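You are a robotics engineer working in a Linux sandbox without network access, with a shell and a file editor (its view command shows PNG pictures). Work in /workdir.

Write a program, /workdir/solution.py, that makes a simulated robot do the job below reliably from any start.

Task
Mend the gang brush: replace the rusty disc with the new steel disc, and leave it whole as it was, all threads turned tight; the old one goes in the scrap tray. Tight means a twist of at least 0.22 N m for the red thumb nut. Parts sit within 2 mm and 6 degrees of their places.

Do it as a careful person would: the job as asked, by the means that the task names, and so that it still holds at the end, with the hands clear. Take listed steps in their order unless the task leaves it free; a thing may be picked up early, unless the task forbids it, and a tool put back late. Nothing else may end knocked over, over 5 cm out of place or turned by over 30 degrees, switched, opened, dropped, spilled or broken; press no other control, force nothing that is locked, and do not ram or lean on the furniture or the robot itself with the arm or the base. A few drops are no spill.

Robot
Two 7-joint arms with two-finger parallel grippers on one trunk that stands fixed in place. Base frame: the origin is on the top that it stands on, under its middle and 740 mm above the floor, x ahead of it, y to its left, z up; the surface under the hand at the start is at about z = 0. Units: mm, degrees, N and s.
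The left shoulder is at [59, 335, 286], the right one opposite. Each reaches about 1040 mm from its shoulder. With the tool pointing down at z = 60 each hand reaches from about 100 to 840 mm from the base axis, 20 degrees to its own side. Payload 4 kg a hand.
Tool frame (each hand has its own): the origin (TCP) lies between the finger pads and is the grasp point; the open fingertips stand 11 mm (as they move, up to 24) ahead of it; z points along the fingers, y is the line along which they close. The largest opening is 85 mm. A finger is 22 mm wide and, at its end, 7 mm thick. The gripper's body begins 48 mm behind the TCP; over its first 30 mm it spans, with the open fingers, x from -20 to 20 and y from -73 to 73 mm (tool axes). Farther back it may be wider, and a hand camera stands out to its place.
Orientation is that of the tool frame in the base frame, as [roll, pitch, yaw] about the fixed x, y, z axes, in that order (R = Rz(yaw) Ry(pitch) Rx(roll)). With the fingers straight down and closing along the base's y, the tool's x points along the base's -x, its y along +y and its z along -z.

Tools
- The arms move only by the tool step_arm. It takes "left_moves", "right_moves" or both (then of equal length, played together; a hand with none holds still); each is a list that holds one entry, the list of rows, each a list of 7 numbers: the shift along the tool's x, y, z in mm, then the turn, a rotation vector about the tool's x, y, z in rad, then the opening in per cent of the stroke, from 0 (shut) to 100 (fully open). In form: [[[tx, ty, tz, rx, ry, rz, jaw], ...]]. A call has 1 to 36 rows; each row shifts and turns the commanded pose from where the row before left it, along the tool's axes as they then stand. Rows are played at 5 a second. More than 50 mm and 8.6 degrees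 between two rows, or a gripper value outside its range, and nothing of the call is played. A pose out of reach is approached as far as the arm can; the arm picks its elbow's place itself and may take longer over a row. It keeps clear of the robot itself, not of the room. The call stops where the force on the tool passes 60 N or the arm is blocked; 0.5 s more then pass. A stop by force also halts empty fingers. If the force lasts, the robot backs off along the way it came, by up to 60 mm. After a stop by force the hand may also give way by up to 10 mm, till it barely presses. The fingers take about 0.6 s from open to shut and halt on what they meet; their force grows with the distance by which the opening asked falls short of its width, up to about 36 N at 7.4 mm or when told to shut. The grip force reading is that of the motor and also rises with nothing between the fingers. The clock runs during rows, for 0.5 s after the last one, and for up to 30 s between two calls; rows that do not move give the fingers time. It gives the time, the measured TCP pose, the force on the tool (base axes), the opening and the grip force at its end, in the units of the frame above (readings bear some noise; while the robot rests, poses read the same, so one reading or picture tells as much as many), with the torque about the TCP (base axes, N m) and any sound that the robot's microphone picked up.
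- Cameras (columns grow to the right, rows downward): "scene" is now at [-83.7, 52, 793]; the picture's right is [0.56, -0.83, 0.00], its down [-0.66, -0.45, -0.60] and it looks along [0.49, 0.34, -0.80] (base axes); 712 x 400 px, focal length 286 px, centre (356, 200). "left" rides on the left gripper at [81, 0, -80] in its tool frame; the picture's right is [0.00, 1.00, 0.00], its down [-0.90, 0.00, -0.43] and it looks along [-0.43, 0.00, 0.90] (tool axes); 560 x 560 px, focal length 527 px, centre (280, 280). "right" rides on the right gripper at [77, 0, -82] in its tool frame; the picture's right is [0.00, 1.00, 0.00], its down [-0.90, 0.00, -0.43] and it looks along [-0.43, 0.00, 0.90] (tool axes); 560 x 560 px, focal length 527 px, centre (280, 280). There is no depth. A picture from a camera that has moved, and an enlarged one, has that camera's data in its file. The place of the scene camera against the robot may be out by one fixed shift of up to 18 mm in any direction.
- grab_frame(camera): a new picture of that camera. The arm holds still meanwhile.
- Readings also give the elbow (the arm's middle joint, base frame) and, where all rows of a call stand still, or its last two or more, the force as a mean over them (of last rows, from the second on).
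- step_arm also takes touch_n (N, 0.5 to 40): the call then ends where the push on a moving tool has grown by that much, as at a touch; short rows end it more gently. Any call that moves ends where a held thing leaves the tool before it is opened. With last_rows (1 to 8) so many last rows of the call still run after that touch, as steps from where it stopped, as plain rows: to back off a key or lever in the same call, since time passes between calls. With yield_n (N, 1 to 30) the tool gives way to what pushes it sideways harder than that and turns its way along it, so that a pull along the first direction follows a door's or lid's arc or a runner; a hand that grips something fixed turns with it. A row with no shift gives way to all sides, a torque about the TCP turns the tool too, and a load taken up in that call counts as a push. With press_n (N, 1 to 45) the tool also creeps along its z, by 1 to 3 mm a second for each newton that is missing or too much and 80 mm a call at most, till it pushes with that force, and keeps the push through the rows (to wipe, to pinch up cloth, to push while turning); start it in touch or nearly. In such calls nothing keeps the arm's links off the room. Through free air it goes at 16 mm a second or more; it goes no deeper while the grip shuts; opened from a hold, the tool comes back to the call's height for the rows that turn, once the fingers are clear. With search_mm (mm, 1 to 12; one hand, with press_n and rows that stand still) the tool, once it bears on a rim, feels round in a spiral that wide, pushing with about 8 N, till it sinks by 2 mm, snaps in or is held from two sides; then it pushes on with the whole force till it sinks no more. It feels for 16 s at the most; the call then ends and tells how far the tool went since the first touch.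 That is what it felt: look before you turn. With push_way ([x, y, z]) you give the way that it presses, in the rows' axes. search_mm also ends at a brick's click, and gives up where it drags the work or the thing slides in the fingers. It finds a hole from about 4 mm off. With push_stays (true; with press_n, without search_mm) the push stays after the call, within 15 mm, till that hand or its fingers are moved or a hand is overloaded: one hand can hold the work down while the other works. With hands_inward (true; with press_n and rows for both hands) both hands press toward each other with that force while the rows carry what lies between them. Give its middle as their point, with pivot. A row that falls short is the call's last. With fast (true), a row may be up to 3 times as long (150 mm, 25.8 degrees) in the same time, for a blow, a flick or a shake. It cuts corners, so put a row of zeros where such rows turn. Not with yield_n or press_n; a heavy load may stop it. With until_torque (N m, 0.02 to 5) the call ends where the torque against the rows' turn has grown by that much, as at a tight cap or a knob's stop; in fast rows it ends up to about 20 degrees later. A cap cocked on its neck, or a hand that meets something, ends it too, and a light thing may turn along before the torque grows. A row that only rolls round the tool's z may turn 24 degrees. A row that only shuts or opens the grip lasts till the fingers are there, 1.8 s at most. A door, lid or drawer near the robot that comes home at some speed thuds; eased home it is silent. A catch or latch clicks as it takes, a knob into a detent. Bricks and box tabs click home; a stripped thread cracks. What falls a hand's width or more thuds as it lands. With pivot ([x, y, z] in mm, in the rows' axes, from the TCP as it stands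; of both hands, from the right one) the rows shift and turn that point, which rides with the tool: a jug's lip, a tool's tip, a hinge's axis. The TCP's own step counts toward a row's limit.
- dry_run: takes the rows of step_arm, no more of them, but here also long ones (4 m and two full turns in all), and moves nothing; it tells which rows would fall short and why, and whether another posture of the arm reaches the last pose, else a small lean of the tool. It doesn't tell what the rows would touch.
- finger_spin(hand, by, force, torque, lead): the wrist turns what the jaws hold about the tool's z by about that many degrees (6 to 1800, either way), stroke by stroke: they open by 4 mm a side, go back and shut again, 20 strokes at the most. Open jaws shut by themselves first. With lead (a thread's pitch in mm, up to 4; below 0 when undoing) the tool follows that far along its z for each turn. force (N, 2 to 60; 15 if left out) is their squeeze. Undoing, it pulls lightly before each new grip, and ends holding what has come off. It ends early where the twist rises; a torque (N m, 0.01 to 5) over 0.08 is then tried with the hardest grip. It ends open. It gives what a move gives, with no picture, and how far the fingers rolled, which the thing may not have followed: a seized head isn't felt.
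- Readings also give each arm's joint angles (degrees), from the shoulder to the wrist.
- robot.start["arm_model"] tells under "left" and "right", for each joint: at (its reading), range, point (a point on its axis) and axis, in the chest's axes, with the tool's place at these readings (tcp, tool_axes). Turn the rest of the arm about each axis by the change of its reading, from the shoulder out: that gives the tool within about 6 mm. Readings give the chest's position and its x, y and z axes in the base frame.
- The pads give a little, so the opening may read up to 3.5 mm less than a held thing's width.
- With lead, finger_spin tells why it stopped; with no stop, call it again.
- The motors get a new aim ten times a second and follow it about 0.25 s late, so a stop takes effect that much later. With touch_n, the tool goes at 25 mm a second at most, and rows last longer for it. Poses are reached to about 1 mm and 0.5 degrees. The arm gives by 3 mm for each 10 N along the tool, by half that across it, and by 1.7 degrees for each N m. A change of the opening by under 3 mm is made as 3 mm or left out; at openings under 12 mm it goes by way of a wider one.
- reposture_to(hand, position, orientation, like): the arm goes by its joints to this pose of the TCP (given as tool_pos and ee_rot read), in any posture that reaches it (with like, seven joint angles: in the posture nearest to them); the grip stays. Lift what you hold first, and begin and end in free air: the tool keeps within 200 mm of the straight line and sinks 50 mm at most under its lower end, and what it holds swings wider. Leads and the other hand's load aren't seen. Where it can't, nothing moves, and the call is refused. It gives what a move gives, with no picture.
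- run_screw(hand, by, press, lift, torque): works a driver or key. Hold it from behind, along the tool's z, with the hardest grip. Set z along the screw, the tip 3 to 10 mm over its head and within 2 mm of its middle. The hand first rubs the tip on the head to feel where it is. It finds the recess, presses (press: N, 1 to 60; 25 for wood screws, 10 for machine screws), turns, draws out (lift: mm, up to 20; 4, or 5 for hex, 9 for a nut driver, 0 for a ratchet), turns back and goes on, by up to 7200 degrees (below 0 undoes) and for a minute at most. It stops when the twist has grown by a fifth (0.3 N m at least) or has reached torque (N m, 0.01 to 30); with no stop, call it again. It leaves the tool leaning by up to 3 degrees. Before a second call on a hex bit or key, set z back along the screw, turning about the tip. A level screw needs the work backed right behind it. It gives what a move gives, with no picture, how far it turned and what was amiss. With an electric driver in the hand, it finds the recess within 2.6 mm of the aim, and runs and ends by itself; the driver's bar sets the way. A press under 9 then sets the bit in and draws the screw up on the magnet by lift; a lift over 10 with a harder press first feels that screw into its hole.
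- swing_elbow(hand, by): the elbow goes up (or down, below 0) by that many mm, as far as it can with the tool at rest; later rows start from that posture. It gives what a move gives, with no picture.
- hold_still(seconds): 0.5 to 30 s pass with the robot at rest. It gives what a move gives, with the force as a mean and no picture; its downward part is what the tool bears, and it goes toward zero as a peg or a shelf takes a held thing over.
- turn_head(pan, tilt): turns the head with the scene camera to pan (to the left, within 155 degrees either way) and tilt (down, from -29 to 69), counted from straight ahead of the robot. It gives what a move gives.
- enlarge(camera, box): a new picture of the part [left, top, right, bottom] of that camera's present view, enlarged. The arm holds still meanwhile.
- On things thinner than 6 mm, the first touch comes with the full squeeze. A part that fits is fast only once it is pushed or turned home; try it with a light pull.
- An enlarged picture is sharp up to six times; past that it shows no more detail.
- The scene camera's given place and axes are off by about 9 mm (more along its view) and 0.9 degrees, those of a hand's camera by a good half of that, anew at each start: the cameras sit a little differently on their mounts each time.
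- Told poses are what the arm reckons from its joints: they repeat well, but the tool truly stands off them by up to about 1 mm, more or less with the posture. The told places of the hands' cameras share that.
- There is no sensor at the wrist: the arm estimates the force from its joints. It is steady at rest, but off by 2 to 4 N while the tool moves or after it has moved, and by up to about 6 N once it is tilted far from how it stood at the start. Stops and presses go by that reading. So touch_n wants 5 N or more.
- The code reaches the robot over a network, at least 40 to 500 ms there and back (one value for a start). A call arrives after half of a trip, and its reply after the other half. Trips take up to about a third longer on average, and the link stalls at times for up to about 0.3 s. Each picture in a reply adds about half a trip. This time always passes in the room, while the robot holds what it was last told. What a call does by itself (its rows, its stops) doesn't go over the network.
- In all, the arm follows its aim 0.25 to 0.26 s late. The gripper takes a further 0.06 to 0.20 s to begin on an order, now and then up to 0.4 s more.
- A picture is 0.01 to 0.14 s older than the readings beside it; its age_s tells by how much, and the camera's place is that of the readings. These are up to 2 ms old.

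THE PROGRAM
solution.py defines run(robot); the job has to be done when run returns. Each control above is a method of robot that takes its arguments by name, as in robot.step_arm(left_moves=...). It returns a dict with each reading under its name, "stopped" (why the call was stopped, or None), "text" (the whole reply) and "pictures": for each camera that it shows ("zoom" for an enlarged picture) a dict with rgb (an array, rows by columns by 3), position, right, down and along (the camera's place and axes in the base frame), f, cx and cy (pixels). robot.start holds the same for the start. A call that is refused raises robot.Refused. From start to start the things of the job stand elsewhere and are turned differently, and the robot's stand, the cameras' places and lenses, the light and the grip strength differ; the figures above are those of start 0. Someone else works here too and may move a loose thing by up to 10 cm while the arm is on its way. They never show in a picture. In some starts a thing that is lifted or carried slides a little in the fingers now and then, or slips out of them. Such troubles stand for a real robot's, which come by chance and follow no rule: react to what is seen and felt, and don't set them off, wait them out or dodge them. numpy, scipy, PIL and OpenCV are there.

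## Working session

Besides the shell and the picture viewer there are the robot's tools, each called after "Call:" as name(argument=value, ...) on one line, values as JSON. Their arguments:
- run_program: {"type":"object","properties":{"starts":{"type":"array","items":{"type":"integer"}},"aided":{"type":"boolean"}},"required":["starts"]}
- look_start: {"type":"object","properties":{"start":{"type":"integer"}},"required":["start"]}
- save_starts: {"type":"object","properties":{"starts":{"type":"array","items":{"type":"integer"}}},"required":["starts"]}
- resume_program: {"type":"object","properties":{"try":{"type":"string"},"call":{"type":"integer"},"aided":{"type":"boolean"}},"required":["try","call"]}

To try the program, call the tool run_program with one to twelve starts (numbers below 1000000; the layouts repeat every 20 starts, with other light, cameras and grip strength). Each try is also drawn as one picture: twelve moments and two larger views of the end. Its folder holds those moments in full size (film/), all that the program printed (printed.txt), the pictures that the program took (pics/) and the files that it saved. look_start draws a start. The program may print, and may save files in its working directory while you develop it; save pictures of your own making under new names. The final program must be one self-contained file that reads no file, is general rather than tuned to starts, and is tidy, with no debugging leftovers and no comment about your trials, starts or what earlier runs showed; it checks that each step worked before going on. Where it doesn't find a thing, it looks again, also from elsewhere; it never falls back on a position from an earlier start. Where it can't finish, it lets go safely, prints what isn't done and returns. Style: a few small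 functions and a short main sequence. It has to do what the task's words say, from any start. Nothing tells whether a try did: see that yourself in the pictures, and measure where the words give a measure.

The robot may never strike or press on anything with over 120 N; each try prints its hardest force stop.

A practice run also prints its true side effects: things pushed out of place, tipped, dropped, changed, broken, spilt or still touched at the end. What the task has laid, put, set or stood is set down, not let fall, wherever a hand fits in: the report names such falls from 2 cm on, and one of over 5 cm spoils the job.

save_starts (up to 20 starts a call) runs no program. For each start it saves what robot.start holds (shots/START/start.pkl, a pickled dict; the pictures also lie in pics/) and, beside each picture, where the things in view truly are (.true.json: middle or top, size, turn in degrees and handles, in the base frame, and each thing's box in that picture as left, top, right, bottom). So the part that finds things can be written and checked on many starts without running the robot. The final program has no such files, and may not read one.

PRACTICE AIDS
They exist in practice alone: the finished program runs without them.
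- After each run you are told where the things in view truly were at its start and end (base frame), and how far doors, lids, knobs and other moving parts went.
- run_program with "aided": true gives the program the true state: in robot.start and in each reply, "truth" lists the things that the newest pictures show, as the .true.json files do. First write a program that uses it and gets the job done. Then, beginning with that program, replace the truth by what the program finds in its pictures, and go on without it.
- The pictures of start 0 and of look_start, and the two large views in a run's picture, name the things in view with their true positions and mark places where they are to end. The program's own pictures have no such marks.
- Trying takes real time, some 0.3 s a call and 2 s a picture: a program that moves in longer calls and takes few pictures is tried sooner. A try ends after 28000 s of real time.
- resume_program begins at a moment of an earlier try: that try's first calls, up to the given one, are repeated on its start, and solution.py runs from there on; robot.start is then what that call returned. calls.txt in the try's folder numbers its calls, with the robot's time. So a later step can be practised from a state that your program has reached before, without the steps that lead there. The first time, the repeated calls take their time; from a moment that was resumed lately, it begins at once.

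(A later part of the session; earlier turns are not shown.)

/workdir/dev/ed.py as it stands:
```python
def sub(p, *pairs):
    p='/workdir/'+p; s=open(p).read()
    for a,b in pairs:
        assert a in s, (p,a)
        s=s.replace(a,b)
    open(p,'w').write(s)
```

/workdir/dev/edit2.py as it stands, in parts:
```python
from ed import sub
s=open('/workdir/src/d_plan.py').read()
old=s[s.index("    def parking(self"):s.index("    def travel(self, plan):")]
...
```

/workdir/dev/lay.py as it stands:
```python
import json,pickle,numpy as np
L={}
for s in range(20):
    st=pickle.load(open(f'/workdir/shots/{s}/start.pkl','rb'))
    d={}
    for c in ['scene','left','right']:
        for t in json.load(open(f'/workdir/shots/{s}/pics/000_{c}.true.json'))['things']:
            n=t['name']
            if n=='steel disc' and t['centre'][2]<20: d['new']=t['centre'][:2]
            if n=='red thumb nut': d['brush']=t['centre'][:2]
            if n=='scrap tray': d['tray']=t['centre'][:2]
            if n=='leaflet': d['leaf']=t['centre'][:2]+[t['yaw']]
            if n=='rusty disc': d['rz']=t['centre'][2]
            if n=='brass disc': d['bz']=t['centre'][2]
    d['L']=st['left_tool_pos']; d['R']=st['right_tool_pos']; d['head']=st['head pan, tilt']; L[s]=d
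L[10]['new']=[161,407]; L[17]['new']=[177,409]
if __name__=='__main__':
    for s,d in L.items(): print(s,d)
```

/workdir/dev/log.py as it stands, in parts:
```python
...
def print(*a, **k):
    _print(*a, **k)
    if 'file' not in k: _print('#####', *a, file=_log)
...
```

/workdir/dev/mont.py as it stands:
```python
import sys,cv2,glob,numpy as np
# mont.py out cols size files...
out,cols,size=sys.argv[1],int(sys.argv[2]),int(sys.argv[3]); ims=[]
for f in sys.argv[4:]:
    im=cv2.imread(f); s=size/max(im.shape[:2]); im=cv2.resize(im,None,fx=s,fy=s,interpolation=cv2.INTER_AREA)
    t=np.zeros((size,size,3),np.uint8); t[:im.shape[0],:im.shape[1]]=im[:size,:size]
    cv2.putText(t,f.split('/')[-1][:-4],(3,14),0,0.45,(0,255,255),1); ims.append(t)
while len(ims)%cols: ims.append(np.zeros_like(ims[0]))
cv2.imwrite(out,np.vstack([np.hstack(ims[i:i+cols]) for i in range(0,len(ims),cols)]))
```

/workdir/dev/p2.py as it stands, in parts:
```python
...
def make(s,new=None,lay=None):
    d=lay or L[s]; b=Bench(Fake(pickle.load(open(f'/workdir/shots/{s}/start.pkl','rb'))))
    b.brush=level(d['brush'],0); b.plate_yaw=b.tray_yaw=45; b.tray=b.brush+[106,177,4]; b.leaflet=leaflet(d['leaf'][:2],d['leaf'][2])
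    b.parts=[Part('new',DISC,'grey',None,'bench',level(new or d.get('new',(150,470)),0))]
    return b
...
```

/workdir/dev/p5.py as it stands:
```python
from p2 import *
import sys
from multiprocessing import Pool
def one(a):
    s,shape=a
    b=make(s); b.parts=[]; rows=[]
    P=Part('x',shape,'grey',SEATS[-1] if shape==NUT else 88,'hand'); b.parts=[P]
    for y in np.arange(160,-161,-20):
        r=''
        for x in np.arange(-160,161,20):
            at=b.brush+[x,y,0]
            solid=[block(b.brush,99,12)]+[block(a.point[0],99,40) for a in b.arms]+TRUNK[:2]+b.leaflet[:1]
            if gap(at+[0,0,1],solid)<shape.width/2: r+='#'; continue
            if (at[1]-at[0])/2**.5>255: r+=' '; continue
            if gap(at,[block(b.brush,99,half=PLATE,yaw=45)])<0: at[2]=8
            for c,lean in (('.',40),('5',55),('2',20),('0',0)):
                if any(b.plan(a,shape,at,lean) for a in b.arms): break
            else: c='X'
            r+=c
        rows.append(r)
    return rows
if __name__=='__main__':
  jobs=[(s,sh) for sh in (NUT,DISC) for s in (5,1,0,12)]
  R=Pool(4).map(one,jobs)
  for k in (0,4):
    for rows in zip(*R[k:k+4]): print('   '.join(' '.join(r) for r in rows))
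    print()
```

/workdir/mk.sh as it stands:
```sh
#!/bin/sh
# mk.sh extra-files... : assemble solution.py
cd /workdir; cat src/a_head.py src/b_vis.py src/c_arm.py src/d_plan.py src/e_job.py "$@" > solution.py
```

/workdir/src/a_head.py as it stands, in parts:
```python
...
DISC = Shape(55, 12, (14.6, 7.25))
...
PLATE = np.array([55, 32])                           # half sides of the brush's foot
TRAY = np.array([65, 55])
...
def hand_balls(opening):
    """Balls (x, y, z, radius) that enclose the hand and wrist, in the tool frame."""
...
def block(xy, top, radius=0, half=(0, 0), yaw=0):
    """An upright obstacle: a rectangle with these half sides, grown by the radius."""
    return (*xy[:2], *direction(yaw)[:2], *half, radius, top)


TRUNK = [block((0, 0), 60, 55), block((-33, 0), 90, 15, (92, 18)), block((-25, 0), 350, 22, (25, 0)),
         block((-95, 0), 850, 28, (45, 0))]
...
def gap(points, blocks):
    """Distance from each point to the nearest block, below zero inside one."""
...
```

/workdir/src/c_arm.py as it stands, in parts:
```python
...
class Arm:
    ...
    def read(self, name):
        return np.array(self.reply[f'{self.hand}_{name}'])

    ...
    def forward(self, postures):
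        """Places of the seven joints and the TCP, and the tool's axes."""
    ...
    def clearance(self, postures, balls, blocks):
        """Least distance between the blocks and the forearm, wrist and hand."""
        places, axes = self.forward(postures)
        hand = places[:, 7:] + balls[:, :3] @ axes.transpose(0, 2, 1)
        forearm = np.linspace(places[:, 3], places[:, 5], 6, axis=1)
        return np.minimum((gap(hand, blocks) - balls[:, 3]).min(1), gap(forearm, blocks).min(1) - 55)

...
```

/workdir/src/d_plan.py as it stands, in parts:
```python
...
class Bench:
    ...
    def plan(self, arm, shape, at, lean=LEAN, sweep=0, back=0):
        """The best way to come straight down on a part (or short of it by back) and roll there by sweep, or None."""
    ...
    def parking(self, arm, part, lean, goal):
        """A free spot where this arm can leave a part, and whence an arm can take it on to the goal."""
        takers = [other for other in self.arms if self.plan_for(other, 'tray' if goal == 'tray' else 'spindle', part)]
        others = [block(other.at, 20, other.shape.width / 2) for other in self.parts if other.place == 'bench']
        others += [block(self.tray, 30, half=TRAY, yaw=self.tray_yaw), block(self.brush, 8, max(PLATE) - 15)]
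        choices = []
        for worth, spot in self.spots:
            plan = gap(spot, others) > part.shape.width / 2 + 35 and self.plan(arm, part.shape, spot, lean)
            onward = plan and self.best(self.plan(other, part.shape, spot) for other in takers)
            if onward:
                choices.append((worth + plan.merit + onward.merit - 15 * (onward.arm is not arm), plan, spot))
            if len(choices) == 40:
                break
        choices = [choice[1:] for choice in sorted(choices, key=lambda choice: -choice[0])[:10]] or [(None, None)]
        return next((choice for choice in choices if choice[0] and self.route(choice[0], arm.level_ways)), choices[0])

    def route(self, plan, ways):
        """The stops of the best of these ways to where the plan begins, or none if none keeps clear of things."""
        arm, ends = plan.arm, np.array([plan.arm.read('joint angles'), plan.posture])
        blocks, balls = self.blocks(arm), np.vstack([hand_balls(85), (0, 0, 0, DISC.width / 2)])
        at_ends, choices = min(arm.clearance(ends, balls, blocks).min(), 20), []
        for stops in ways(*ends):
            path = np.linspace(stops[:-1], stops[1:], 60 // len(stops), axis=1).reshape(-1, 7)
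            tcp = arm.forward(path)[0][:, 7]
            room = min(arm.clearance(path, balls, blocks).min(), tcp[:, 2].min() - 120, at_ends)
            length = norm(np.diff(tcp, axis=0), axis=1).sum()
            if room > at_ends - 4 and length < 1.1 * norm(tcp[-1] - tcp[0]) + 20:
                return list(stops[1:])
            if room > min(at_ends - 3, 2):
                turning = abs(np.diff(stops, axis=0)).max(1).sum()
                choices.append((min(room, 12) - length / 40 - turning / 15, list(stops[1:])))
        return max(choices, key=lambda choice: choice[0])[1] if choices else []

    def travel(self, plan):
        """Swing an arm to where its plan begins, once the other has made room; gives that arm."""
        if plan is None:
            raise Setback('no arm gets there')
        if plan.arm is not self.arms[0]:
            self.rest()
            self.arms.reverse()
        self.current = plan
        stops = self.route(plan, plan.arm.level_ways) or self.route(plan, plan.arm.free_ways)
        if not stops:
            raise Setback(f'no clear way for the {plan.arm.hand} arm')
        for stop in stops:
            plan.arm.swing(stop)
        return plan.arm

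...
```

```bash
cd /workdir && grep -n -B5 -A6 '#####' runs/030_start46/log.txt | cut -c1-220 | head -120
```

```text
437-403 pic right take
438-      find 55 grey [ 169.6 -129.6   12. ] 15 -> [0.5 1.2] 0.97
439-404 887.6 (893) step r take [ 167.9 -122.7   69.7] F [-0.2  0.5  1.4] o 66.7 q [  83   42   -2  117 -160  -60    9]
440-405 890.3 (895) step r take [ 167.8 -122.    24.6] F [ 0.5 -1.6  2.7] o 66.7 q [  83   48   -2  116 -158  -54    6]
441-406 891.7 (897) step r take>grip [ 167.7 -121.9   25.3] F [-1.  -0.7  5.2] o 0.0 q [  83   48   -2  116 -158  -55    6]
442:##### new disc: the fingers do not hold it
443-407 893.1 (898) step r regroup>grip [ 167.4 -121.9   24.6] F [ 0.  -0.7  1. ] o 66.7 q [  83   48   -2  116 -158  -54    6]
444-408 894.5 (899) step r regroup>rise [ 168.  -122.9  180.6] F [-1.5  0.8 -0.2] o 66.7 q [  82   28   -3  113 -162  -78   15]
445-409 895.4 (899) step r find_again>grip [ 167.9 -122.6  180.1] F [-1.6  0.8  0.2] o 66.7 q [  82   28   -3  112 -162  -78   15]
446-410 899.6 (904) repo r find_again>look_at>travel [165.7 -97.9 357.4] F [ 0.2 -0.3 -1. ] o 66.7 q [  86   13   -8   96 -156 -105   19]
447-411 903.0 (906) repo r find_again>look_at>travel [349.6  63.5 363.6] F [ 3.3  0.8 -0.7] o 66.7 q [  76   14   -9  104 -119  -68   71]
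448-412 906.5 (909) repo r find_again>look_at>travel [359.9 196.9 362. ] F [ 2.3 -1.6 -1.2] o 66.7 q [ 73  14  -1 112 -82 -28 123]
--
461-423 pic right find_again>search>look_at
462-      find 55 grey [250. -10.  12.] 170 -> [-90.2 -46.4] 0.82
463-424 944.0 (958) repo r find_again>search>look_at>travel [153.4 -58.9 179.8] F [ 1.2  0.6 -0.8] o 66.7 q [ 111   12   -4  142 -121  -49   36]
464-425 pic right find_again>search>look_at
465-      find 55 grey [159.8 -56.4  12. ] 10 -> [ 0.  -0.4] 0.97
466:##### new disc: no clear way for the right arm
467-426 947.1 (964) step r regroup>rise [153.3 -58.7 179.7] F [ 1.2  0.8 -0.9] o 66.7 q [ 111   12   -4  142 -121  -49   36]
468:##### new disc: no clear way for the right arm
469-427 950.0 (968) step r regroup>rise [153.3 -58.7 179.7] F [ 1.2  0.6 -0.7] o 66.7 q [ 111   12   -4  142 -121  -49   36]
470:##### new disc: no clear way for the right arm
471-428 951.8 (971) step r regroup>rise [153.3 -58.7 179.7] F [ 1.2  0.8 -0.8] o 66.7 q [ 111   12   -4  142 -121  -49   36]
472:##### new disc: no clear way for the right arm
473-429 954.0 (974) step r regroup>rise [153.3 -58.7 179.7] F [ 1.2  0.7 -0.9] o 66.7 q [ 111   12   -4  142 -121  -49   36]
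474-430 957.1 (978) repo r measure_spindle>travel>rest>travel [165.8 -69.1 191.3] F [ 0.  -1.2  1.2] o 66.7 q [ 105    2   -2  144 -123  -43   54]
475-431 961.0 (981) repo r measure_spindle>travel>rest>travel [ 76.4 251.8 472.4] F [ 1.7 -1.6 -2.3] o 66.7 q [ 87   1   6 108 -63  16  21]
476-432 964.9 (984) repo r measure_spindle>travel>rest>travel [325.5  64.3 553.6] F [1.7 0.6 0.6] o 66.7 q [ 71   0  16  71  -1  75 -13]
477-433 966.7 (986) repo r measure_spindle>travel>rest>travel [406.2  84.5 708.7] F [ 2.9 -1.   0.5] o 66.7 q [67  0 17 60  0 60  0]
478-434 970.4 (991) repo l measure_spindle>travel [-261.   712.3  755.7] F [ 2.4  2.7 -4.3] o 85.2 q [-119  -12    1   77   24   41  -16]
--
505-458 reposture_to REFUSED it found no way there; nothing moved [473.7 362.6 657.6] [  34.   -12.7    0.7   85.8   58.3   75.7 -107.9]
506-459 reposture_to REFUSED it found no way there; nothing moved [394.9 160.2 627.6] [  51.4  -10.7    0.8   71.2   29.3   86.7 -141.1]
507-460 reposture_to REFUSED it found no way there; nothing moved [306.7  70.4 634.7] [  60.1   -9.8    0.9   64.    14.9   92.1 -157.7]
508-461 1021.8 (1047) repo l thread_on>travel [255.2  37.6 643.4] F [-3.7  1.8 -1.4] o 54.5 q [  61   -9   -1   60    7   95 -165]
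509-462 reposture_to REFUSED it found no way there; nothing moved [311.1  73.7 634. ] [  59.7   -9.8    0.9   64.3   15.5   91.9 -157. ]
510:##### new disc: reposture_to was refused: it found no way there; nothing moved
511-463 1022.7 (1049) step l regroup>rise [254.9  37.4 643.6] F [-3.7  1.8 -1.5] o 54.5 q [  61   -9   -1   60    7   95 -165]
512-464 1030.7 (1063) repo l park>set_down>travel [184.3 -54.8 179.9] F [-1.4 -1.7 -3.4] o 54.5 q [  90   42    0   84   24   87 -148]
513-465 1031.9 (1065) step l park>set_down [185.9 -55.2  64. ] F [-1.2  0.  -2.6] o 54.5 q [  91   52    2   87   24   74 -154]
514-466 1035.3 (1069) step l park>set_down>lower [185.8 -54.7  25.2] F [-1.4 -0.2 -1.7] o 54.5 q [  91   57    2   87   24   70 -155] STOP stopped in row 14 (left hand): touch
515-467 1036.3 (1070) step l park>set_down>lower>grip [185.9 -54.7  25.1] F [-1.2 -0.1 -2.1] o 67.7 q [  91   57    2   87   24   70 -155]
516-468 1037.9 (1071) step l park>set_down>lower>rise [186.3 -54.7 180.1] F [-2.1 -1.5 -2. ] o 67.7 q [  92   42    3   84   23   87 -147]
--
557-505 reposture_to REFUSED it found no way there; nothing moved [474.6 382.9 654.7] [  32.7  -13.4    2.3   87.3   58.7   73.9 -107.8]
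558-506 reposture_to REFUSED it found no way there; nothing moved [409.6 182.9 625.7] [  49.8  -11.6    2.8   73.2   29.9   84.4 -140.9]
559-507 1116.5 (1149) repo l thread_on>travel [330.1  89.5 632.8] F [-3.1  0.1 -3.1] o 54.5 q [  58  -11    3   66   16   89 -158]
560-508 reposture_to REFUSED it found no way there; nothing moved [409.6 182.9 625.7] [  49.8  -11.6    2.8   73.2   29.9   84.4 -140.9]
561-509 reposture_to REFUSED it found no way there; nothing moved [375.6 136.2 627.2] [  53.6  -11.4    2.8   70.1   23.    86.6 -148.8]
562:##### new disc: reposture_to was refused: it found no way there; nothing moved
563-510 1117.6 (1150) step l regroup>rise [330.1  89.2 632.7] F [-3.1  0.2 -2.9] o 54.5 q [  58  -11    3   66   15   89 -158]
564-511 1125.7 (1166) repo l park>set_down>travel [312.3  80.9 535.3] F [-1.6  0.2 -1.4] o 54.5 q [  57   -4    1   72   13   95 -158]
565-512 1128.5 (1170) repo l park>set_down>travel [ 181.9 -132.1  207.2] F [-1.9  2.  -1.6] o 54.5 q [  86   30    0   88   19   66 -123]
566-513 1130.4 (1172) repo l park>set_down>travel [ 242.9 -112.2  179.4] F [-3.7 -1.1 -3.2] o 54.5 q [  91   39    1   90   39   72 -129]
567-514 1131.6 (1174) step l park>set_down [ 243.6 -112.5   64.8] F [-1.9 -2.2 -3.8] o 54.5 q [  92   50    3   93   41   60 -139]
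568-515 1135.0 (1178) step l park>set_down>lower [ 244.7 -112.8   25.1] F [-2.2 -0.5 -2. ] o 54.5 q [  93   55    4   93   42   56 -142] STOP stopped in row 14 (left hand): touch
--
694-623 reposture_to REFUSED it found no way there; nothing moved [157.5 222.3 223.7] [ 118.5   -0.8    0.   142.1 -152.1  -72.    27. ]
695-624 1323.1 (1414) repo l thread_on>travel [ 81.9 148.6 211.2] F [-3.4  0.8 -2.8] o 23.3 q [ 131   10   -2  133 -151  -70   25]
696-625 reposture_to REFUSED it found no way there; nothing moved [157.5 222.3 223.7] [ 118.5   -0.8    0.   142.1 -152.1  -72.    27. ]
697-626 1324.4 (1416) repo l thread_on>travel [123.8 181.5 219.6] F [-2.9  1.3 -2.6] o 23.3 q [ 126    4    0  138 -152  -71   26]
698-627 reposture_to REFUSED it found no way there; nothing moved [157.5 222.3 223.7] [ 118.5   -0.8    0.   142.1 -152.1  -72.    27. ]
699:##### spacer: reposture_to was refused: it found no way there; nothing moved
700-628 1325.3 (1417) step l regroup>rise [123.7 181.4 219.5] F [-2.9  1.4 -2.5] o 23.3 q [ 126    4    0  138 -152  -71   26]
701-629 1330.4 (1428) repo l park>set_down>travel [-59.  113.6 179.5] F [-2.8 -0.2 -1.7] o 23.3 q [ 150   23   -4  122 -149  -69   25]
702-630 1331.7 (1430) step l park>set_down [-57.6 112.6  67.8] F [-2.7  1.  -2.7] o 23.3 q [ 152   40   -2  127 -142  -51   11]
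703-631 1335.1 (1435) step l park>set_down>lower [-57.8 112.9  28.4] F [-4.7 -0.8 -1.6] o 23.3 q [ 154   46    0  127 -139  -45    7] STOP stopped in row 13 (left hand): touch
704-632 1336.1 (1436) step l park>set_down>lower>grip [-57.8 112.9  28.3] F [-4.5 -0.8 -2. ] o 36.5 q [ 154   46    0  127 -139  -45    7]
705-633 1337.5 (1437) step l park>set_down>lower>rise [-57.1 113.6 179.8] F [-4.2  1.  -3.4] o 36.5 q [ 150   22   -5  123 -149  -69   25]
--
976-889 1898.8 (2104) repo r sits_low>travel [203.1 131.1 292.1] F [ 1.1  0.1 -0.3] o 46.1 q [ 57  17   0  96 -28  60  50]
977-890 1902.6 (2107) repo r sits_low>travel [ 42.3 227.8 389.9] F [ 1.6 -1.5 -0.1] o 46.1 q [ 71   6  -6 116 -86  27  62]
978-891 1905.4 (2110) repo r sits_low>travel [145.6 183.2 180.4] F [ 0.8 -1.6  1. ] o 46.1 q [ 87  21   1 125 -63 -11  50]
979-892 pic right sits_low
980-      find 34 red [183.1 283.5 132. ] 10 -> [ 0.  -0.2] 0.77
981:##### The brush is mended.
982-893 1909.5 (2115) repo r withdraw>rest>travel [232.3 282.8 458.3] F [ 2.7 -1.7 -0.6] o 46.1 q [ 66  11  -2  92 -32  24  25]
983-894 1912.2 (2117) repo r withdraw>rest>travel [406.3  84.2 708.5] F [ 2.6 -1.4 -0.8] o 46.1 q [54  0  4 61  0 60  0]
```

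```bash
cd /workdir/dev && sh ../mk.sh && cat > ref.py <<'EOF'
from p2 import *
import re,glob
b=make(9); A={a.hand[0]:a for a in b.arms}
ref=[];ok=[]
for f in sorted(glob.glob('../runs/02[4-9]*/log.txt')+glob.glob('../runs/03*/log.txt')):
    L=open(f).read().split('\n')[:1500]; h='r'
    for i,l in enumerate(L):
        g=re.match(r'\d+ ([\d.]+) \(\d+\) (\w+) ([rl]) (\S+) \[(.*?)\].* o ([\d.]+) q \[(.*?)\]',l)
        if g:
            h=g[3]; ok.append((h,np.array(g[7].split(),float),float(g[6]),g[2]))
        g=re.match(r'\d+ reposture_to REFUSED (.*?) \[(.*?)\] \[(.*?)\]',l)
        if g and (L[i+1].startswith('###') or 'pic' in L[i+1]):
            q=np.array(g[3].split(),float); p=np.array(g[2].split(),float)
            h=min(A,key=lambda k:norm(A[k].forward(q)[0][7]-p))
            ref.append((h,q,ok[-1][2],f[8:-8],ok[-1][1],L[i+1][:30],L[i+2].split()[5] if len(L[i+2].split())>5 else ''))
def d(h,q,o):
    a=A[h]; P,ax=a.forward(q); balls=hand_balls(o); W=P[7]+balls[:,:3]@ax.T
    out=[]
    for k in 'rl':
        out.append((gap(W,[block(A[k].point[0],340,0)])-balls[:,3]).min())
    up=np.linspace(P[1],P[3],20); out.append((norm(W[:,None]-up,axis=2).min(1)-balls[:,3]).min())
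    out.append((gap(W,TRUNK)-balls[:,3]).min())
    return np.array(out),P[7]
seen=set()
for h,q,o,f,q0,m,n in ref:
    k=(h,*(q/10).round())
    if k in seen: continue
    seen.add(k); print(f.ljust(14),h,q,'from',q0,*d(h,q,o),o,m[6:18],n)
for h in 'rl':
    D=np.array([d(*x[:3])[0] for x in ok[::3] if x[0]==h and x[3]=='repo']); print(h,np.percentile(D,[0,.5,2,5],axis=0).T)
EOF
python3 ref.py
```

```text
025_start19    r [79. 49.  0. 54.  0. 77. 41.] from [78. 43. -1. 54.  1. 77. 41.] [569.  53. 276. 253.] [183. 284. 180.] 46.8 nut: repostu regroup>rise
030_start111   l [ 169.   10.   -1.  128.   26.  100. -169.] from [ 166.   16.   -3.  120.   25.   99. -169.] [464.  70.  59. 109.] [ 41. 190. 322.] 85.0 Not done: th withdraw>rest>travel
030_start20    l [ 71. -16.   2. 102.  38.  21. -88.] from [ 73. -15.   1. 102.  31.  29. -92.] [424. 384. 287. 161.] [ 306. -104.  642.] 32.9 nut: repostu regroup>rise
030_start46    l [  60.  -10.    1.   64.   16.   92. -157.] from [  61.   -9.   -1.   60.    7.   95. -165.] [519. 390. 269. 200.] [311.  74. 634.] 54.5 new disc: re regroup>rise
030_start46    l [  54.  -11.    3.   70.   23.   87. -149.] from [  58.  -11.    3.   66.   16.   89. -158.] [583. 398. 271. 236.] [376. 136. 627.] 54.5 new disc: re regroup>rise
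030_start46    l [ 118.   -1.    0.  142. -152.  -72.   27.] from [ 126.    4.    0.  138. -152.  -71.   26.] [467.  68.  65.  98.] [158. 223. 224.] 23.3 spacer: repo regroup>rise
r [[100. 156. 219. 276.]
 [ 47.  48.  51.  55.]
 [ 88. 141. 182. 219.]
 [  8.  19.  31.  54.]]
l [[ 90.  97. 182. 253.]
 [ 58.  68.  76.  88.]
 [ 55.  66.  83.  95.]
 [ -0.  12.  25.  48.]]
```

```bash
cd /workdir && ls runs/030_start111/pics | sed -n '1,400p' | grep png | tr '\n' ' ' | cut -c1-1500; sed -n '508,560p' runs/030_start111/log.txt | grep -E 'pic|find 3' | cut -c1-120
```

```text
000_left.png 000_right.png 000_scene.png 012_scene.png 015_right.png 018_right.png 019_right.png 021_right.png 024_right.png 026_right.png 029_right.png 235_right.png 237_right.png 243_right.png 245_right.png 255_right.png 258_right.png 262_right.png 264_right.png 275_right.png 281_right.png 285_right.png 287_right.png 302_right.png 305_right.png 310_right.png 312_right.png 327_right.png 330_right.png 332_right.png 335_right.png 340_right.png 342_right.png 348_right.png 355_right.png 358_right.png 364_right.png 370_right.png 372_right.png 381_right.png 385_right.png 391_right.png 393_right.png 402_right.png 406_right.png 412_right.png 415_right.png 427_right.png 429_right.png 433_right.png 438_right.png 440_right.png 452_right.png 454_right.png 456_right.png 460_right.png 464_right.png 466_right.png 475_right.png 477_right.png 481_right.png 485_right.png 487_right.png 497_right.png 502_right.png 506_right.png 508_right.png 515_left.png 517_left.png 519_left.png 521_left.png 524_left.png 532_right.png 536_right.png 541_right.png 545_right.png 549_right.png 555_right.png 561_right.png 563_right.png 566_right.png 569_right.png 573_right.png 576_right.png 578_right.png 584_right.png 586_right.png 592_right.png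 596_right.png 602_right.png 605_right.png 607_right.png 612_right.png 616_right.png 623_right.png 634_left.png 637_left.png 639_left.png 645_left.png 648_left.png 654_left.png 659_left.png 664_left.png 669_left.png 671_left.png 674_left.png 677_left.png 679_left.png 681_lef
448 pic right find_again>look_at ('red thum', 301, 161, 17, 90)
      find 34 red [218.7 318.4 141. ] 3 -> None -0.00
453 pic right find_again>search>look_at
      find 34 red [210. 190.  20.] 170 -> None 0.17
456 pic right find_again>search>look_at
      find 34 red [110. 210.  20.] 170 -> None -0.00
458 pic right find_again>search>look_at
      find 34 red [190. 290.  20.] 170 -> None -0.00
465 pic left find_again>search>look_at
      find 34 red [190.  90.  20.] 170 -> None 0.17
467 pic left find_again>search>look_at
      find 34 red [310. 210.  20.] 170 -> None 0.21
469 pic left find_again>search>look_at
      find 34 red [290. 110.  20.] 170 -> None 0.24
471 pic left find_again>search>look_at
      find 34 red [ 90. 110.  20.] 170 -> None -0.00
474 pic left find_again>search>look_at
      find 34 red [290. 310.  20.] 170 -> None 0.39
481 pic right find_again>search>look_at
      find 34 red [ 90. 310.  20.] 170 -> None -0.00
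485 pic right find_again>search>look_at
      find 34 red [ 10. 190.  20.] 170 -> None -0.00
```

```bash
cd /workdir/runs/030_start111/pics && python3 /workdir/dev/mont.py /tmp/m.png 3 560 433_right.png 438_right.png 452_right.png 466_right.png 475_right.png 477_right.png; python3 /workdir/dev/mont.py /tmp/m2.png 3 560 515_left.png 517_left.png 519_left.png 521_left.png 524_left.png 508_right.png
```

```text
(no output)
```

View /tmp/m.png

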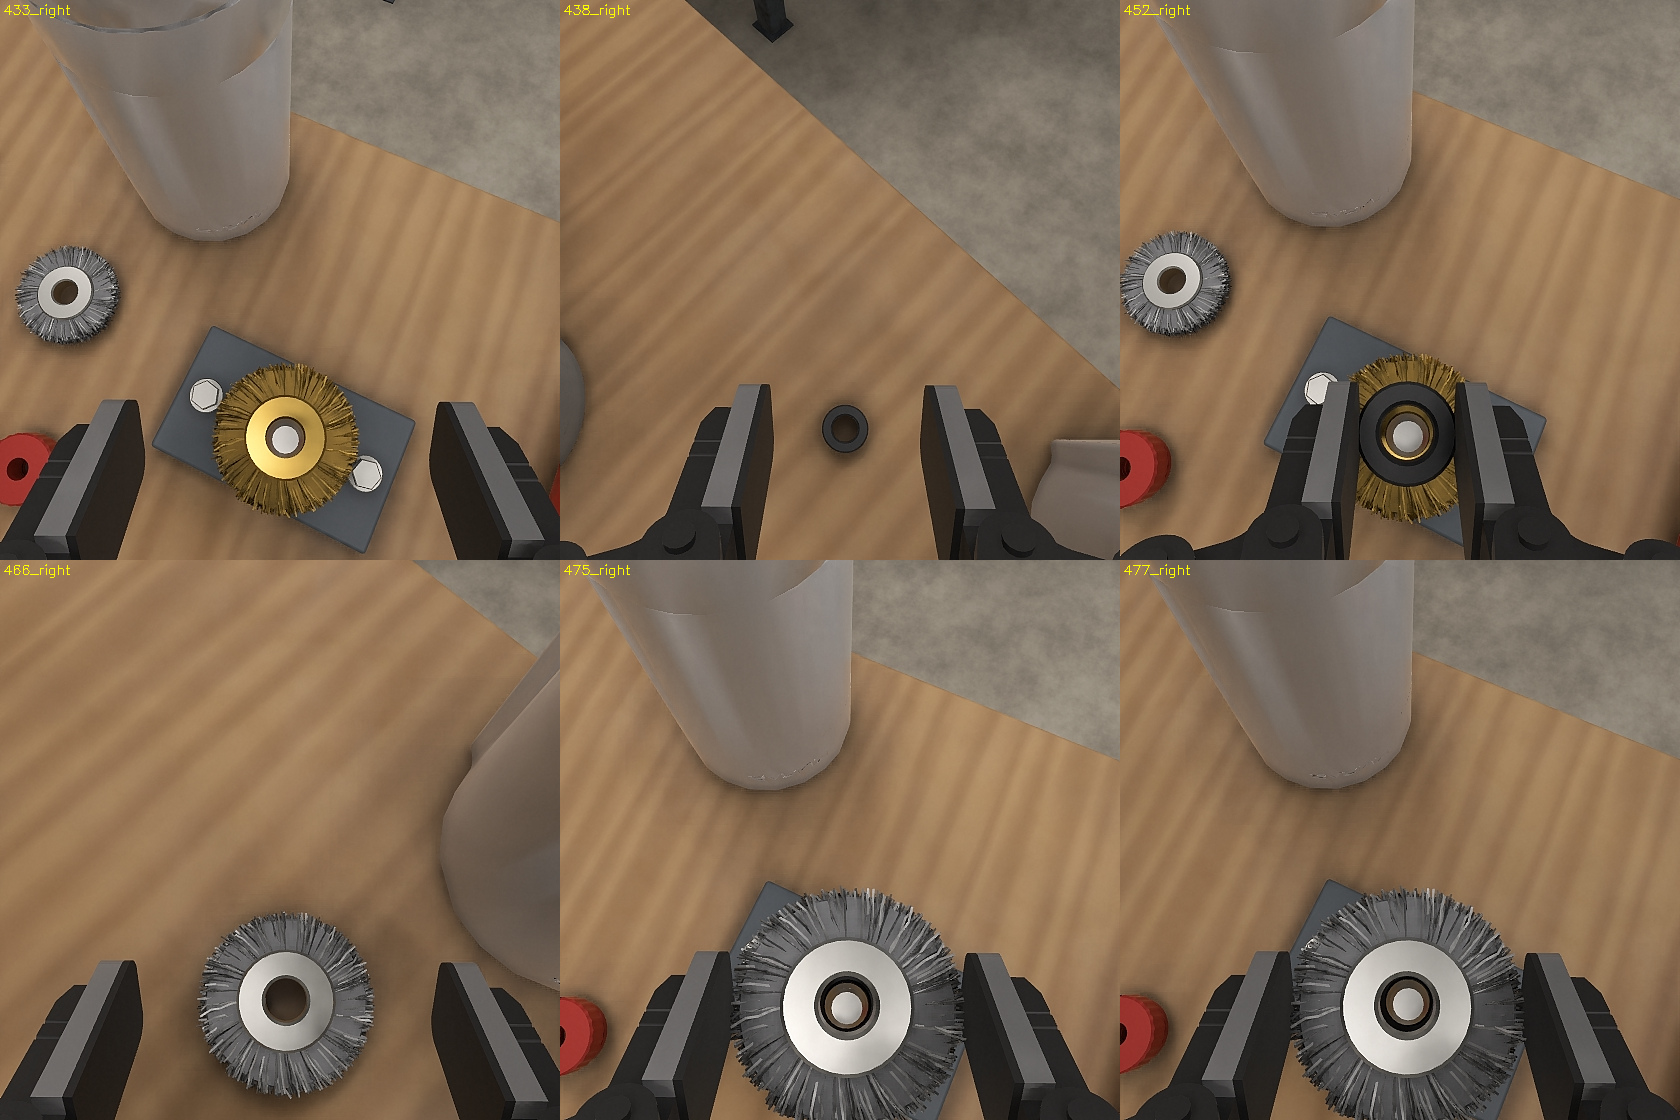

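View /tmp/m2.png

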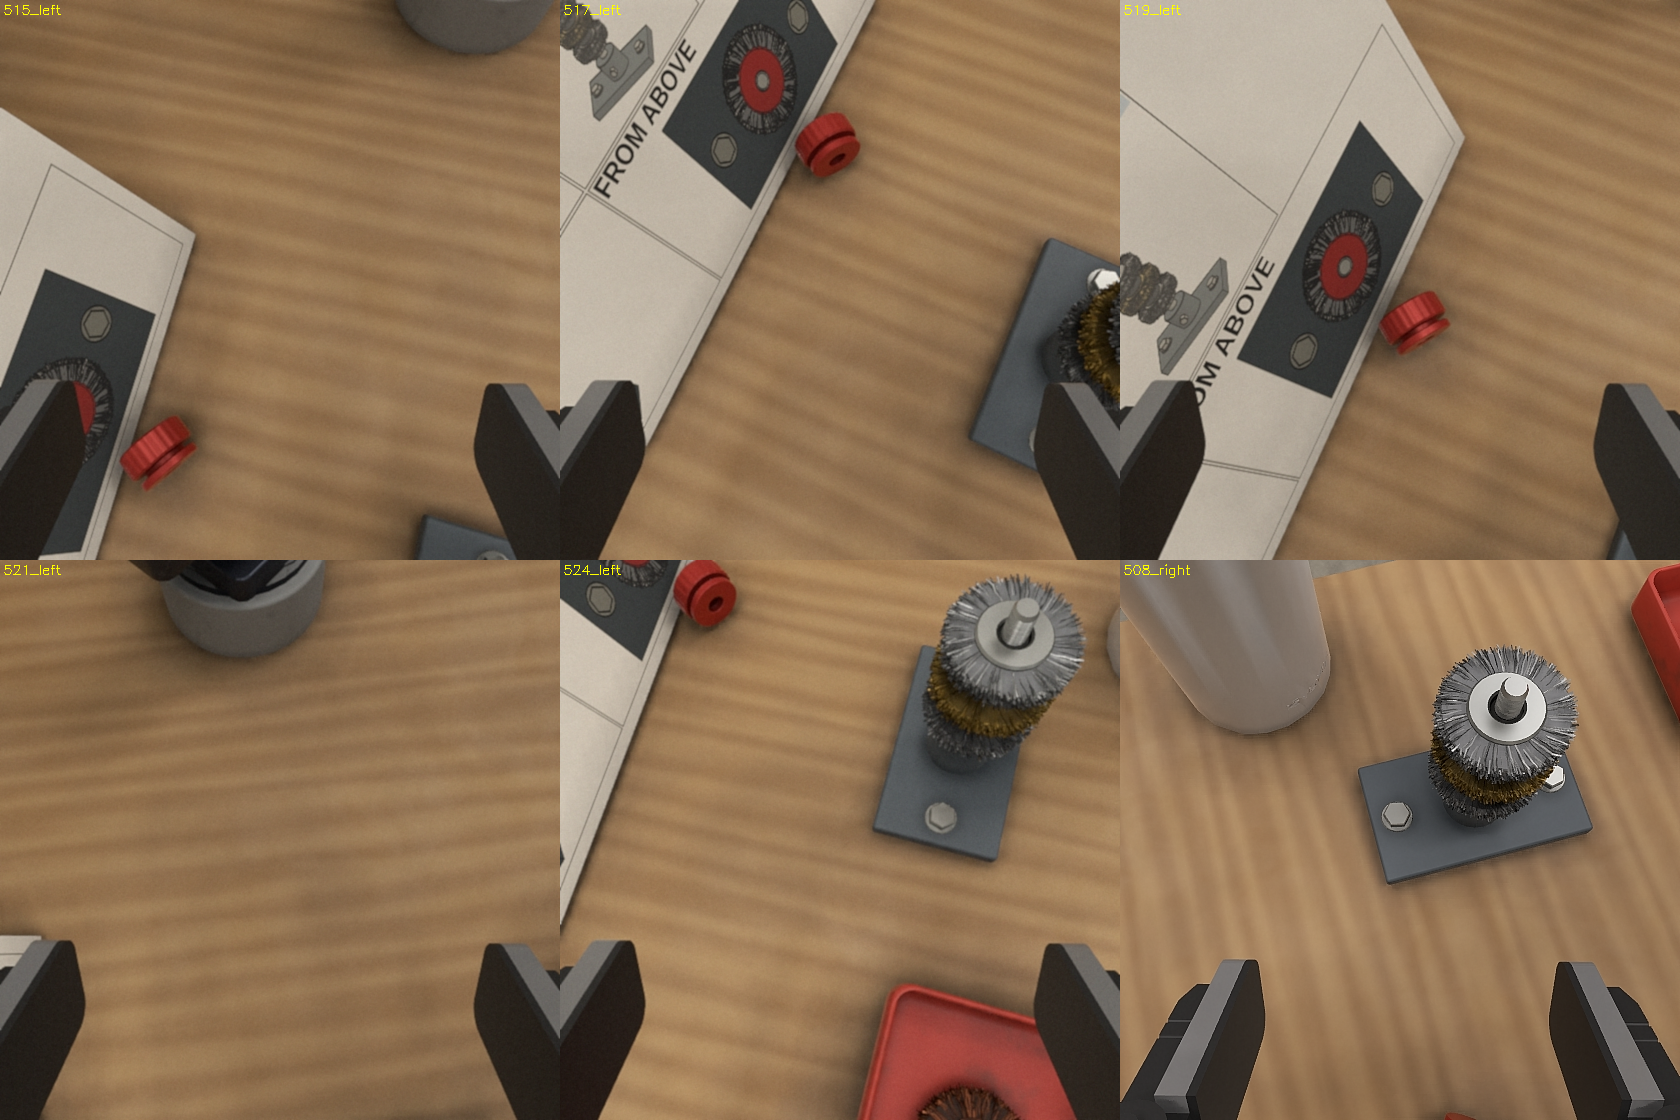

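```bash
cd /workdir/dev && time python3 p5.py; cd /workdir/runs/030_start111/pics; python3 -c "
import cv2,numpy as np
a=cv2.imread('519_left.png')[270:370,245:345]; b=cv2.imread('517_left.png')[95:195,220:320]; c=cv2.imread('515_left.png')[400:500,110:210]
cv2.imwrite('/tmp/m.png',cv2.resize(np.hstack([a,b,c]),None,fx=5,fy=5,interpolation=cv2.INTER_CUBIC))"
```

```text
      X # # # # X X . X . . . . .         . . . . . . . . X . . . . .         . . . . . . . . X . . . . .         . . . . . . . . X . . . . .
    X # # # # # X X . . 0 X . . .       . . . . . . . 2 . . X X . . .       . . . . . . . 0 . . 0 X . . .       . . . . . . . . . . 0 X . . .
  . X # # # # # # X X . . . . . .     . X . . . . . . . 2 . . . . . 2     . . . . . . . . . 2 . . 2 . . 2     . . . . . . . . . . . . 2 . . .
. . X # # # # # # . . 0 . . . . .   X # # X X . . . . . . 2 . . . 2 .   . . . . . . . . . . . 2 . 2 0 2 .   . . . . . . . . . . . 2 . . . . .
. . X X # # # # X . . . . . . . .   # # # # # X . . . . . . . . . . .   . . . . . . . . . . . . . . . # #   . . . . . . . . . . . . . . . . .
. . . X X X X X X X . . . . . . .   # # # # # X . 5 . . . . . . . . .   . . . . . . . . . . . . . . # # #   . . . . . . . . . . . . . . . . .
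. . . . . . X X X 5 X . . . . . .   # # # # # X X X . . X . . . . . .   X . . . . . . . . . X . . # # # #   . . . . . . . . . . X . . . . . .
. . . . . . X # # # . . . . . . .   # # # # # X X # # # . . . . . . .   # X . . . . X # # # X X 0 # # # #   . . . . . . . # # # . . . . . . .
. . . . . . 5 # # # . . . . . . .   X # # # X X X # # # . 2 . . . . .   # X . . . X X # # # X X # # # # #   . . . . . . X # # # . . . . . . .
. . . . . . . # # # . . . . . . .   . . . . 5 X X # # # X . . . . . .   # # . . 0 X . # # # X # # # # # #   . . . . . . . # # # X . . . . . #
. . . . . . X X . . . . . . . . .   . . . . . 2 X . . . . . . . . . .   # X X . . . X . X X X # # # # # #   . . . . . . X . . X . . . . . # #
. . . . . . 2 . . . . . . . . . .   . . . . . . . . . . . . . . . . #   # X . . . . . . X X # # # # # # #   . . . . . . . . . . . . . . # # #
. . . . . . . . . . . . . . . . .   . . . . . . . . . . . . . . . . #   X . . . . . . . 0 # # # # # # # #   . . . . . . . . . . . . . X # # #
. . . . . . . . . . . . . . . . .   . . . . . . . . . . . . . . . # #   . . . . . . . . # # # # # # # # #   . . . . . . . . . . . . 2 # # # #
. . . . . . . . . . . . . . . . #   . . . . . . . . . . . . . . 2 # #   . . . . . . . 2 # # # # # # # # #   . . . . . . . . . . . . # # # # #
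. 5 X X . . . . . . . . . . . # #   . . . . . . . . . . . . . . # # #   . . . . . 2 0 # # # # # # # # # #   . . . . . . . . . . . . # # # # #
# # # # # X . . . . . . . . # # #   . . . . . . . . . . . . . # # # #   . . . . 2 2 # # # # # # # # # # #   . . . . . . . . . . . # # # # # #

      # # # # # X X . . X . 2 . .         . . . . . . . . . X . . . .         . . . . . . . . . 2 . . . .         . . . . . . . . . 2 . . . .
    X # # # # # # X . . . X . . .       . . . . . . . . . . . X . . .       . . . . . . . . . . . X . . .       . . . . . . . . . . . X . . .
  . # # # # # # # X . . . . . . .     X X X . . . . . . . . . . . . .     . . . . . . . . 2 . . . . . . .     . . . . . . . . . . . . . . . .
. . X # # # # # # . . . . . . . .   # # # # X . . . . . . . . . . . .   . . . . . . . . . . . . . . . # #   . . . . . . . . . . . . . . . . .
. . X # # # # # # X . . . . . . .   # # # # # X . . . . . . . . . . .   . . . . . . . . . . . . . . # # #   . . . . . . . . . . . . . . . . .
. . . X # # # # X X . . . . . . .   # # # # # # X X . . . . . . . . .   . . . . . . . . . . . . . 2 # # #   . . . . . . . . . . . . . . . . .
. . . . . X X X X X . . . . . . .   # # # # # # X X . . . . . . . . .   X . . . . . . 5 . . X X X # # # #   . . . . . . . 5 . . . . . . . . .
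. . . . . X X # # # . . . . . . .   # # # # # X X # # # . . . . . . .   # X . . . 5 X # # # X X # # # # #   . . . . . . 5 # # # . . . . . . .
. . . . . . . # # # . . . . . . .   # # # # # X X # # # . . . . . . .   # # X . 5 X X # # # X # # # # # #   . . . . . . . # # # . . . . . . .
. . . . . . . # # # X . . . . . .   X 5 # . X X X # # # X 2 . . . . 2   # # . . 0 X . # # # X # # # # # #   . . . . . X . # # # X 2 . . . # #
. . . . . . X . . . . . . . . . .   . . . . . X X . . X . . . . . . #   # # . . 5 . . . X X # # # # # # #   . . . . . . . . . X X . . . # # #
. . . . . . X . . . . . . . . . .   . . . . . . . . . . . . . . . . #   # # . . . . . X X # # # # # # # #   . . . . . . . . . 2 . . 2 2 # # #
. . . . . . . . . . . . . . . . .   . . . . . . . . . . . . . . . # #   # . . . . . . 0 # # # # # # # # #   . . . . . . . . . . . . 2 # # # #
. . . . . . . . . . . . . . . . #   . . . . . . . . . . . . . . # # #   . . . . . . . 2 # # # # # # # # #   . . . . . . . . . . . . # # # # #
. . . 2 . . . . . . . . . . . # #   . . . . . . . . . . . . . . # # #   . . . . . 2 . # # # # # # # # # #   . . . . . . . . . . . . # # # # #
. # # # # . . . . . . . . . # # #   . . . . . . . . . . . . . # # # #   . . . 2 2 2 # # # # # # # # # # #   . . . . . . . . . . . # # # # # #
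# # # # # # # . . . . . . # # # #   . . . . . . . . . . . . . # # # #   . . 5 2 2 2 # # # # # # # # # # #   . . . . . . . . . . # # # # # # #

real	1m0.194s
user	1m53.612s
sys	0m2.740s
```

View /tmp/m.png

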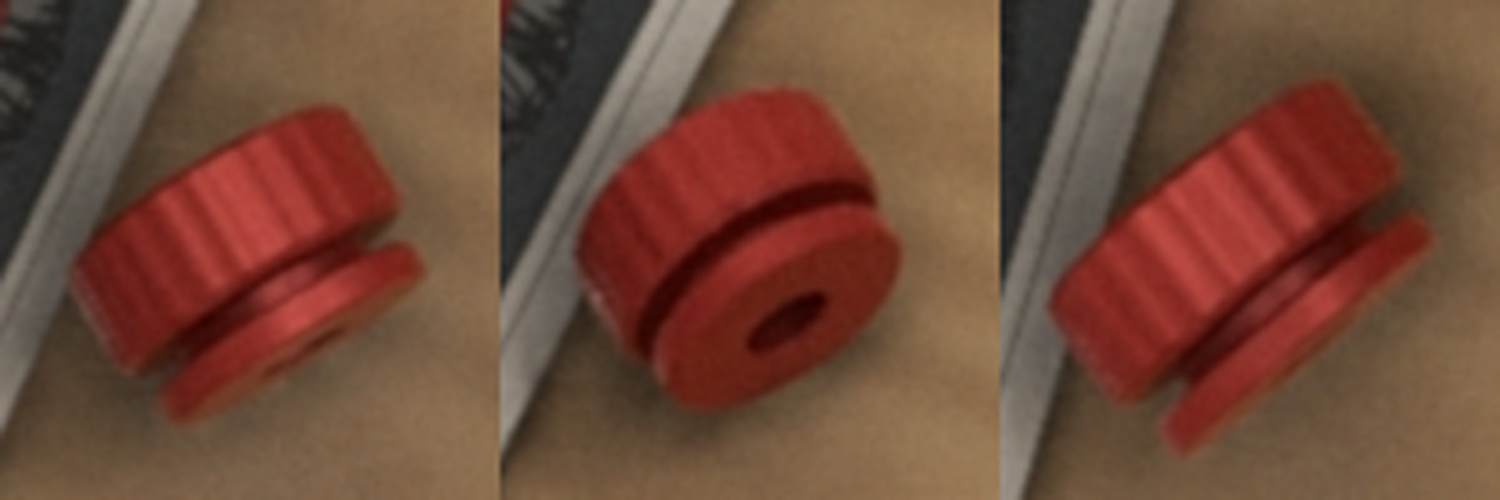

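```bash
cd /workdir/dev && cat > edit3.py <<'EOF'
from ed import sub
s=open('/workdir/src/d_plan.py').read()
old=s[s.index("    def route(self, plan, ways):"):s.index("    def travel(self, plan):")]
new='''    def route(self, plan, ways):
        """The stops of the best of these ways to where the plan begins, or none if none keeps clear of things."""
        arm, other = self.arms
        blocks, balls = self.blocks(arm), np.vstack([hand_balls(85), (0, 0, 0, DISC.width / 2)])
        resting = other.forward(other.read('joint angles'))[0][3:]

        def measure(path):
            places = arm.forward(path)[0]
            apart = norm(places[:, 3:, None] - resting, axis=3).min() - 180
            room = min(arm.clearance(path, balls, blocks).min(), places[:, 7, 2].min() - 120, apart, 20)
            return room, norm(np.diff(places[:, 7], axis=0), axis=1).sum()

        ends, choices = np.array([arm.read('joint angles'), plan.posture]), []
        at_ends, straight = measure(ends)
        for stops in ways(*ends):
            room, length = measure(np.linspace(stops[:-1], stops[1:], 60 // len(stops), axis=1).reshape(-1, 7))
            if room > at_ends - 4 and length < 1.1 * straight + 20:
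                return list(stops[1:])
            if room > min(at_ends - 3, 2):
                turning = abs(np.diff(stops, axis=0)).max(1).sum()
                choices.append((min(room, 12) - length / 40 - turning / 15, list(stops[1:])))
        return max(choices, key=lambda choice: choice[0])[1] if choices else []

'''
sub('src/d_plan.py',(old,new),
("[block(self.tray, 30, half=TRAY, yaw=self.tray_yaw), block(self.brush, 8, max(PLATE) - 15)]","[block(self.tray, 30, 15, TRAY, self.tray_yaw), block(self.brush, 8, max(PLATE))]"),
("part.shape.width / 2 + 35 and","part.shape.width / 2 + 22 and"))
EOF
python3 edit3.py; sh ../mk.sh; time python3 sim3.py 0 6 9 14 19 17 18 3
```

```text
027/100    l 0°/211/5 l 0°/180/2 l 0°/190/5 l 0°/190/5 l 0°/180/2 | l 0°/179/1 l 0°/180/1 l 0°/180/2 l 0°/190/5 l 0°/190/5 l 0°/180/2 lNOWAY     32s  250,-110 130,230 30,190 -50,170 190,250
027/103    l 0°/182/2 l28°/311/3 l 0°/180/2 l 0°/181/2 l 0°/180/2 | l 0°/180/1 l 0°/180/1 l 0°/180/2 l 0°/181/2 l 0°/180/2 l23°/227/3 l 1°/180/1 22s  530,510 230,310 290,290 570,570 590,510
026/26     r 0°/181/2 r 0°/179/2 r 0°/179/2 r 2°/200/3 r 1°/182/3 | r 1°/179/2 REPARK     r 0°/199/3 r 0°/179/2 r 0°/179/2 r 0°/179/2 r 0°/179/1 32s  50,170 -30,190 10,110 -90,130 10,250
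026/29     r 0°/179/3 r 0°/182/3 r 0°/199/3 r 1°/199/4 r 0°/179/2 | r 1°/179/2 r 0°/180/2 r 0°/179/2 r 0°/230/3 r 0°/199/3 r 0°/179/2 r 0°/199/3 34s  10,230 10,130 -50,190 -90,130 70,90
026/34     r 0°/196/3 r 0°/199/3 r 0°/182/3 r 1°/199/4 r 1°/180/3 | r 1°/179/2 REPARK     r 1°/182/4 r 0°/230/3 r 0°/182/3 r 1°/179/3 r 0°/179/2 33s  50,130 -30,190 -10,110 -90,130 -10,250
028/117    l 0°/187/1 l80°/448/3 l 0°/180/2 l64°/387/3 lNOWAY     | l 0°/180/2 l70°/245/3 l47°/342/3 l49°/499/3 l 0°/180/2 l55°/259/3 l 1°/180/1 53s  430,410 170,170 490,450 150,250 210,90
025/18     l 0°/180/1 l 0°/180/2 l 0°/180/2 l 9°/300/3 l 0°/180/2 | l 0°/180/1 l13°/191/3 l 0°/180/2 l42°/273/3 l 0°/180/2 l 0°/180/2 l 0°/180/1 29s  310,550 270,270 230,210 310,150 330,310
026/39     r 0°/180/2 r 0°/179/2 r 1°/199/3 r 2°/201/3 r 0°/179/2 | r 1°/179/2 r 0°/179/1 r 0°/179/2 r 0°/199/3 r 0°/210/2 r 0°/179/2 r 0°/179/2 28s  50,110 -10,190 -70,150 -130,130 -30,110
real	2m28.226s
user	4m22.515s
sys	0m3.340s
```

```bash
cd /workdir && sed -n '488,500p' runs/030_start111/calls.txt; cat dev/probe.py | head -40; cat dev/tints.py | head -30; ls shots
```

```text
488 986.7 s grab_frame
489 989.7 s reposture_to
490 993.3 s reposture_to
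491 994.4 s reposture_to
492 994.5 s grab_frame
493 999.9 s reposture_to
494 1002.7 s reposture_to
495 1002.8 s grab_frame
496 1005.9 s reposture_to
497 1009.5 s reposture_to
498 1013.2 s reposture_to
499 1016.9 s reposture_to
500 1018.5 s reposture_to


def run(robot):
    bench = Bench(robot); overview(bench)
    arm = bench.arms[0]; col = level(bench.arms[1].point[0], 0); print('column', col)
    first = True
    for heading, lean, shape in ((100, 40, SPACER), (100, 55, SPACER), (100, 65, SPACER), (130, 55, SPACER), (70, 55, SPACER), (130, 55, NUT), (130, 55, DISC), (130, 65, DISC)):
        at = col - 130 * direction(heading)
        tcp = level(at + grip_offset(shape, heading, lean), 200); axes = tool_axes(heading, lean)
        qs = [arm.postures(tcp[None], axes[None], f)[0] for f in (1, -1)]
        q = min(qs, key=lambda q: abs(q - arm.read('joint angles')).max() + 1000 * (abs(q) > arm.range[:, 1]).any())
        try:
            arm = bench.travel(Plan(arm, q)); arm.grip(shape.width + PLAY); arm.slide(tcp, axes)
        except Setback as e:
            print(heading, lean, 'no', e); continue
        down = (at + grip_offset(shape, heading, lean) - tcp) @ axes
        rows = [[*down.tolist(), 0, 0, 0, arm.opening / .85]] + [[*(5 * direction(heading) @ axes).tolist(), 0, 0, 0, arm.opening / .85]] * 18
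        r = robot.dry_run(right_moves=[rows])
        print(heading, lean, shape.width, '|', r['text'][:420 if first else 260].replace('\n', ' / ')); first = False
import sys; sys.path.insert(0,'/workdir')
from solution import *
import re,os,json,glob
from PIL import Image
np.set_printoptions(precision=2,suppress=True,linewidth=200,sign=' ',floatmode='fixed')
def load(p):
    j=json.load(open(p[:-4]+'.json')); j=j.get('camera',j) if isinstance(j.get('camera'),dict) else j
    j['rgb']=np.array(Image.open(p).convert('RGB')); 
    for k in ('position','right','down','along'): j[k]=np.array(j[k])
    return j
def finds(run):
    P=sorted([p for p in os.listdir(run+'/pics') if p.endswith('png') and not p.startswith('000')],key=lambda p:int(p.split('_')[0]))
    i=-1
    for l in open(run+'/log.txt'):
        if re.match(r'\d+ pic',l): i+=1
        m=re.match(r' +find (\d+) (\w+) \[(.*?)\] (\d+) -> \[(.*?)\] ',l)
        if m and i<len(P): yield run+'/pics/'+P[i],int(m[1]),m[2],np.array(m[3].split(),float)+[*np.array(m[5].split(),float),0]
def tint(rgb): return -np.diff(np.log(rgb+15.))
if __name__=='__main__':
  for run in sorted(glob.glob('/workdir/runs/0[12][0-9]_*')):
    if not os.path.exists(run+'/log.txt') or int(run[14:17])<19: continue
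    D={}
    F=list(finds(run))[:70]
    if 'start16' in run: F+=[(run+'/pics/030_right.png',55,'grey',np.array([82,231,12.]))]
    for p,w,c,at in F:
        j=load(p); v=View(j); cam=p.split('_')[-1][0]
        ring=at+.38*w*direction(np.arange(0,360,5))
        px=v.pixels(ring).round().astype(int).clip(0,559); t=tint(cv2.GaussianBlur(j['rgb'],(0,0),1)[px[:,1],px[:,0]]).mean(0)
        d=D.setdefault(cam,{})
        if w>12: d.setdefault(c[:2]+str(w),[]).append(t)
0
1
10
11
12
13
14
15
16
17
18
19
2
3
4
5
6
7
8
9
```

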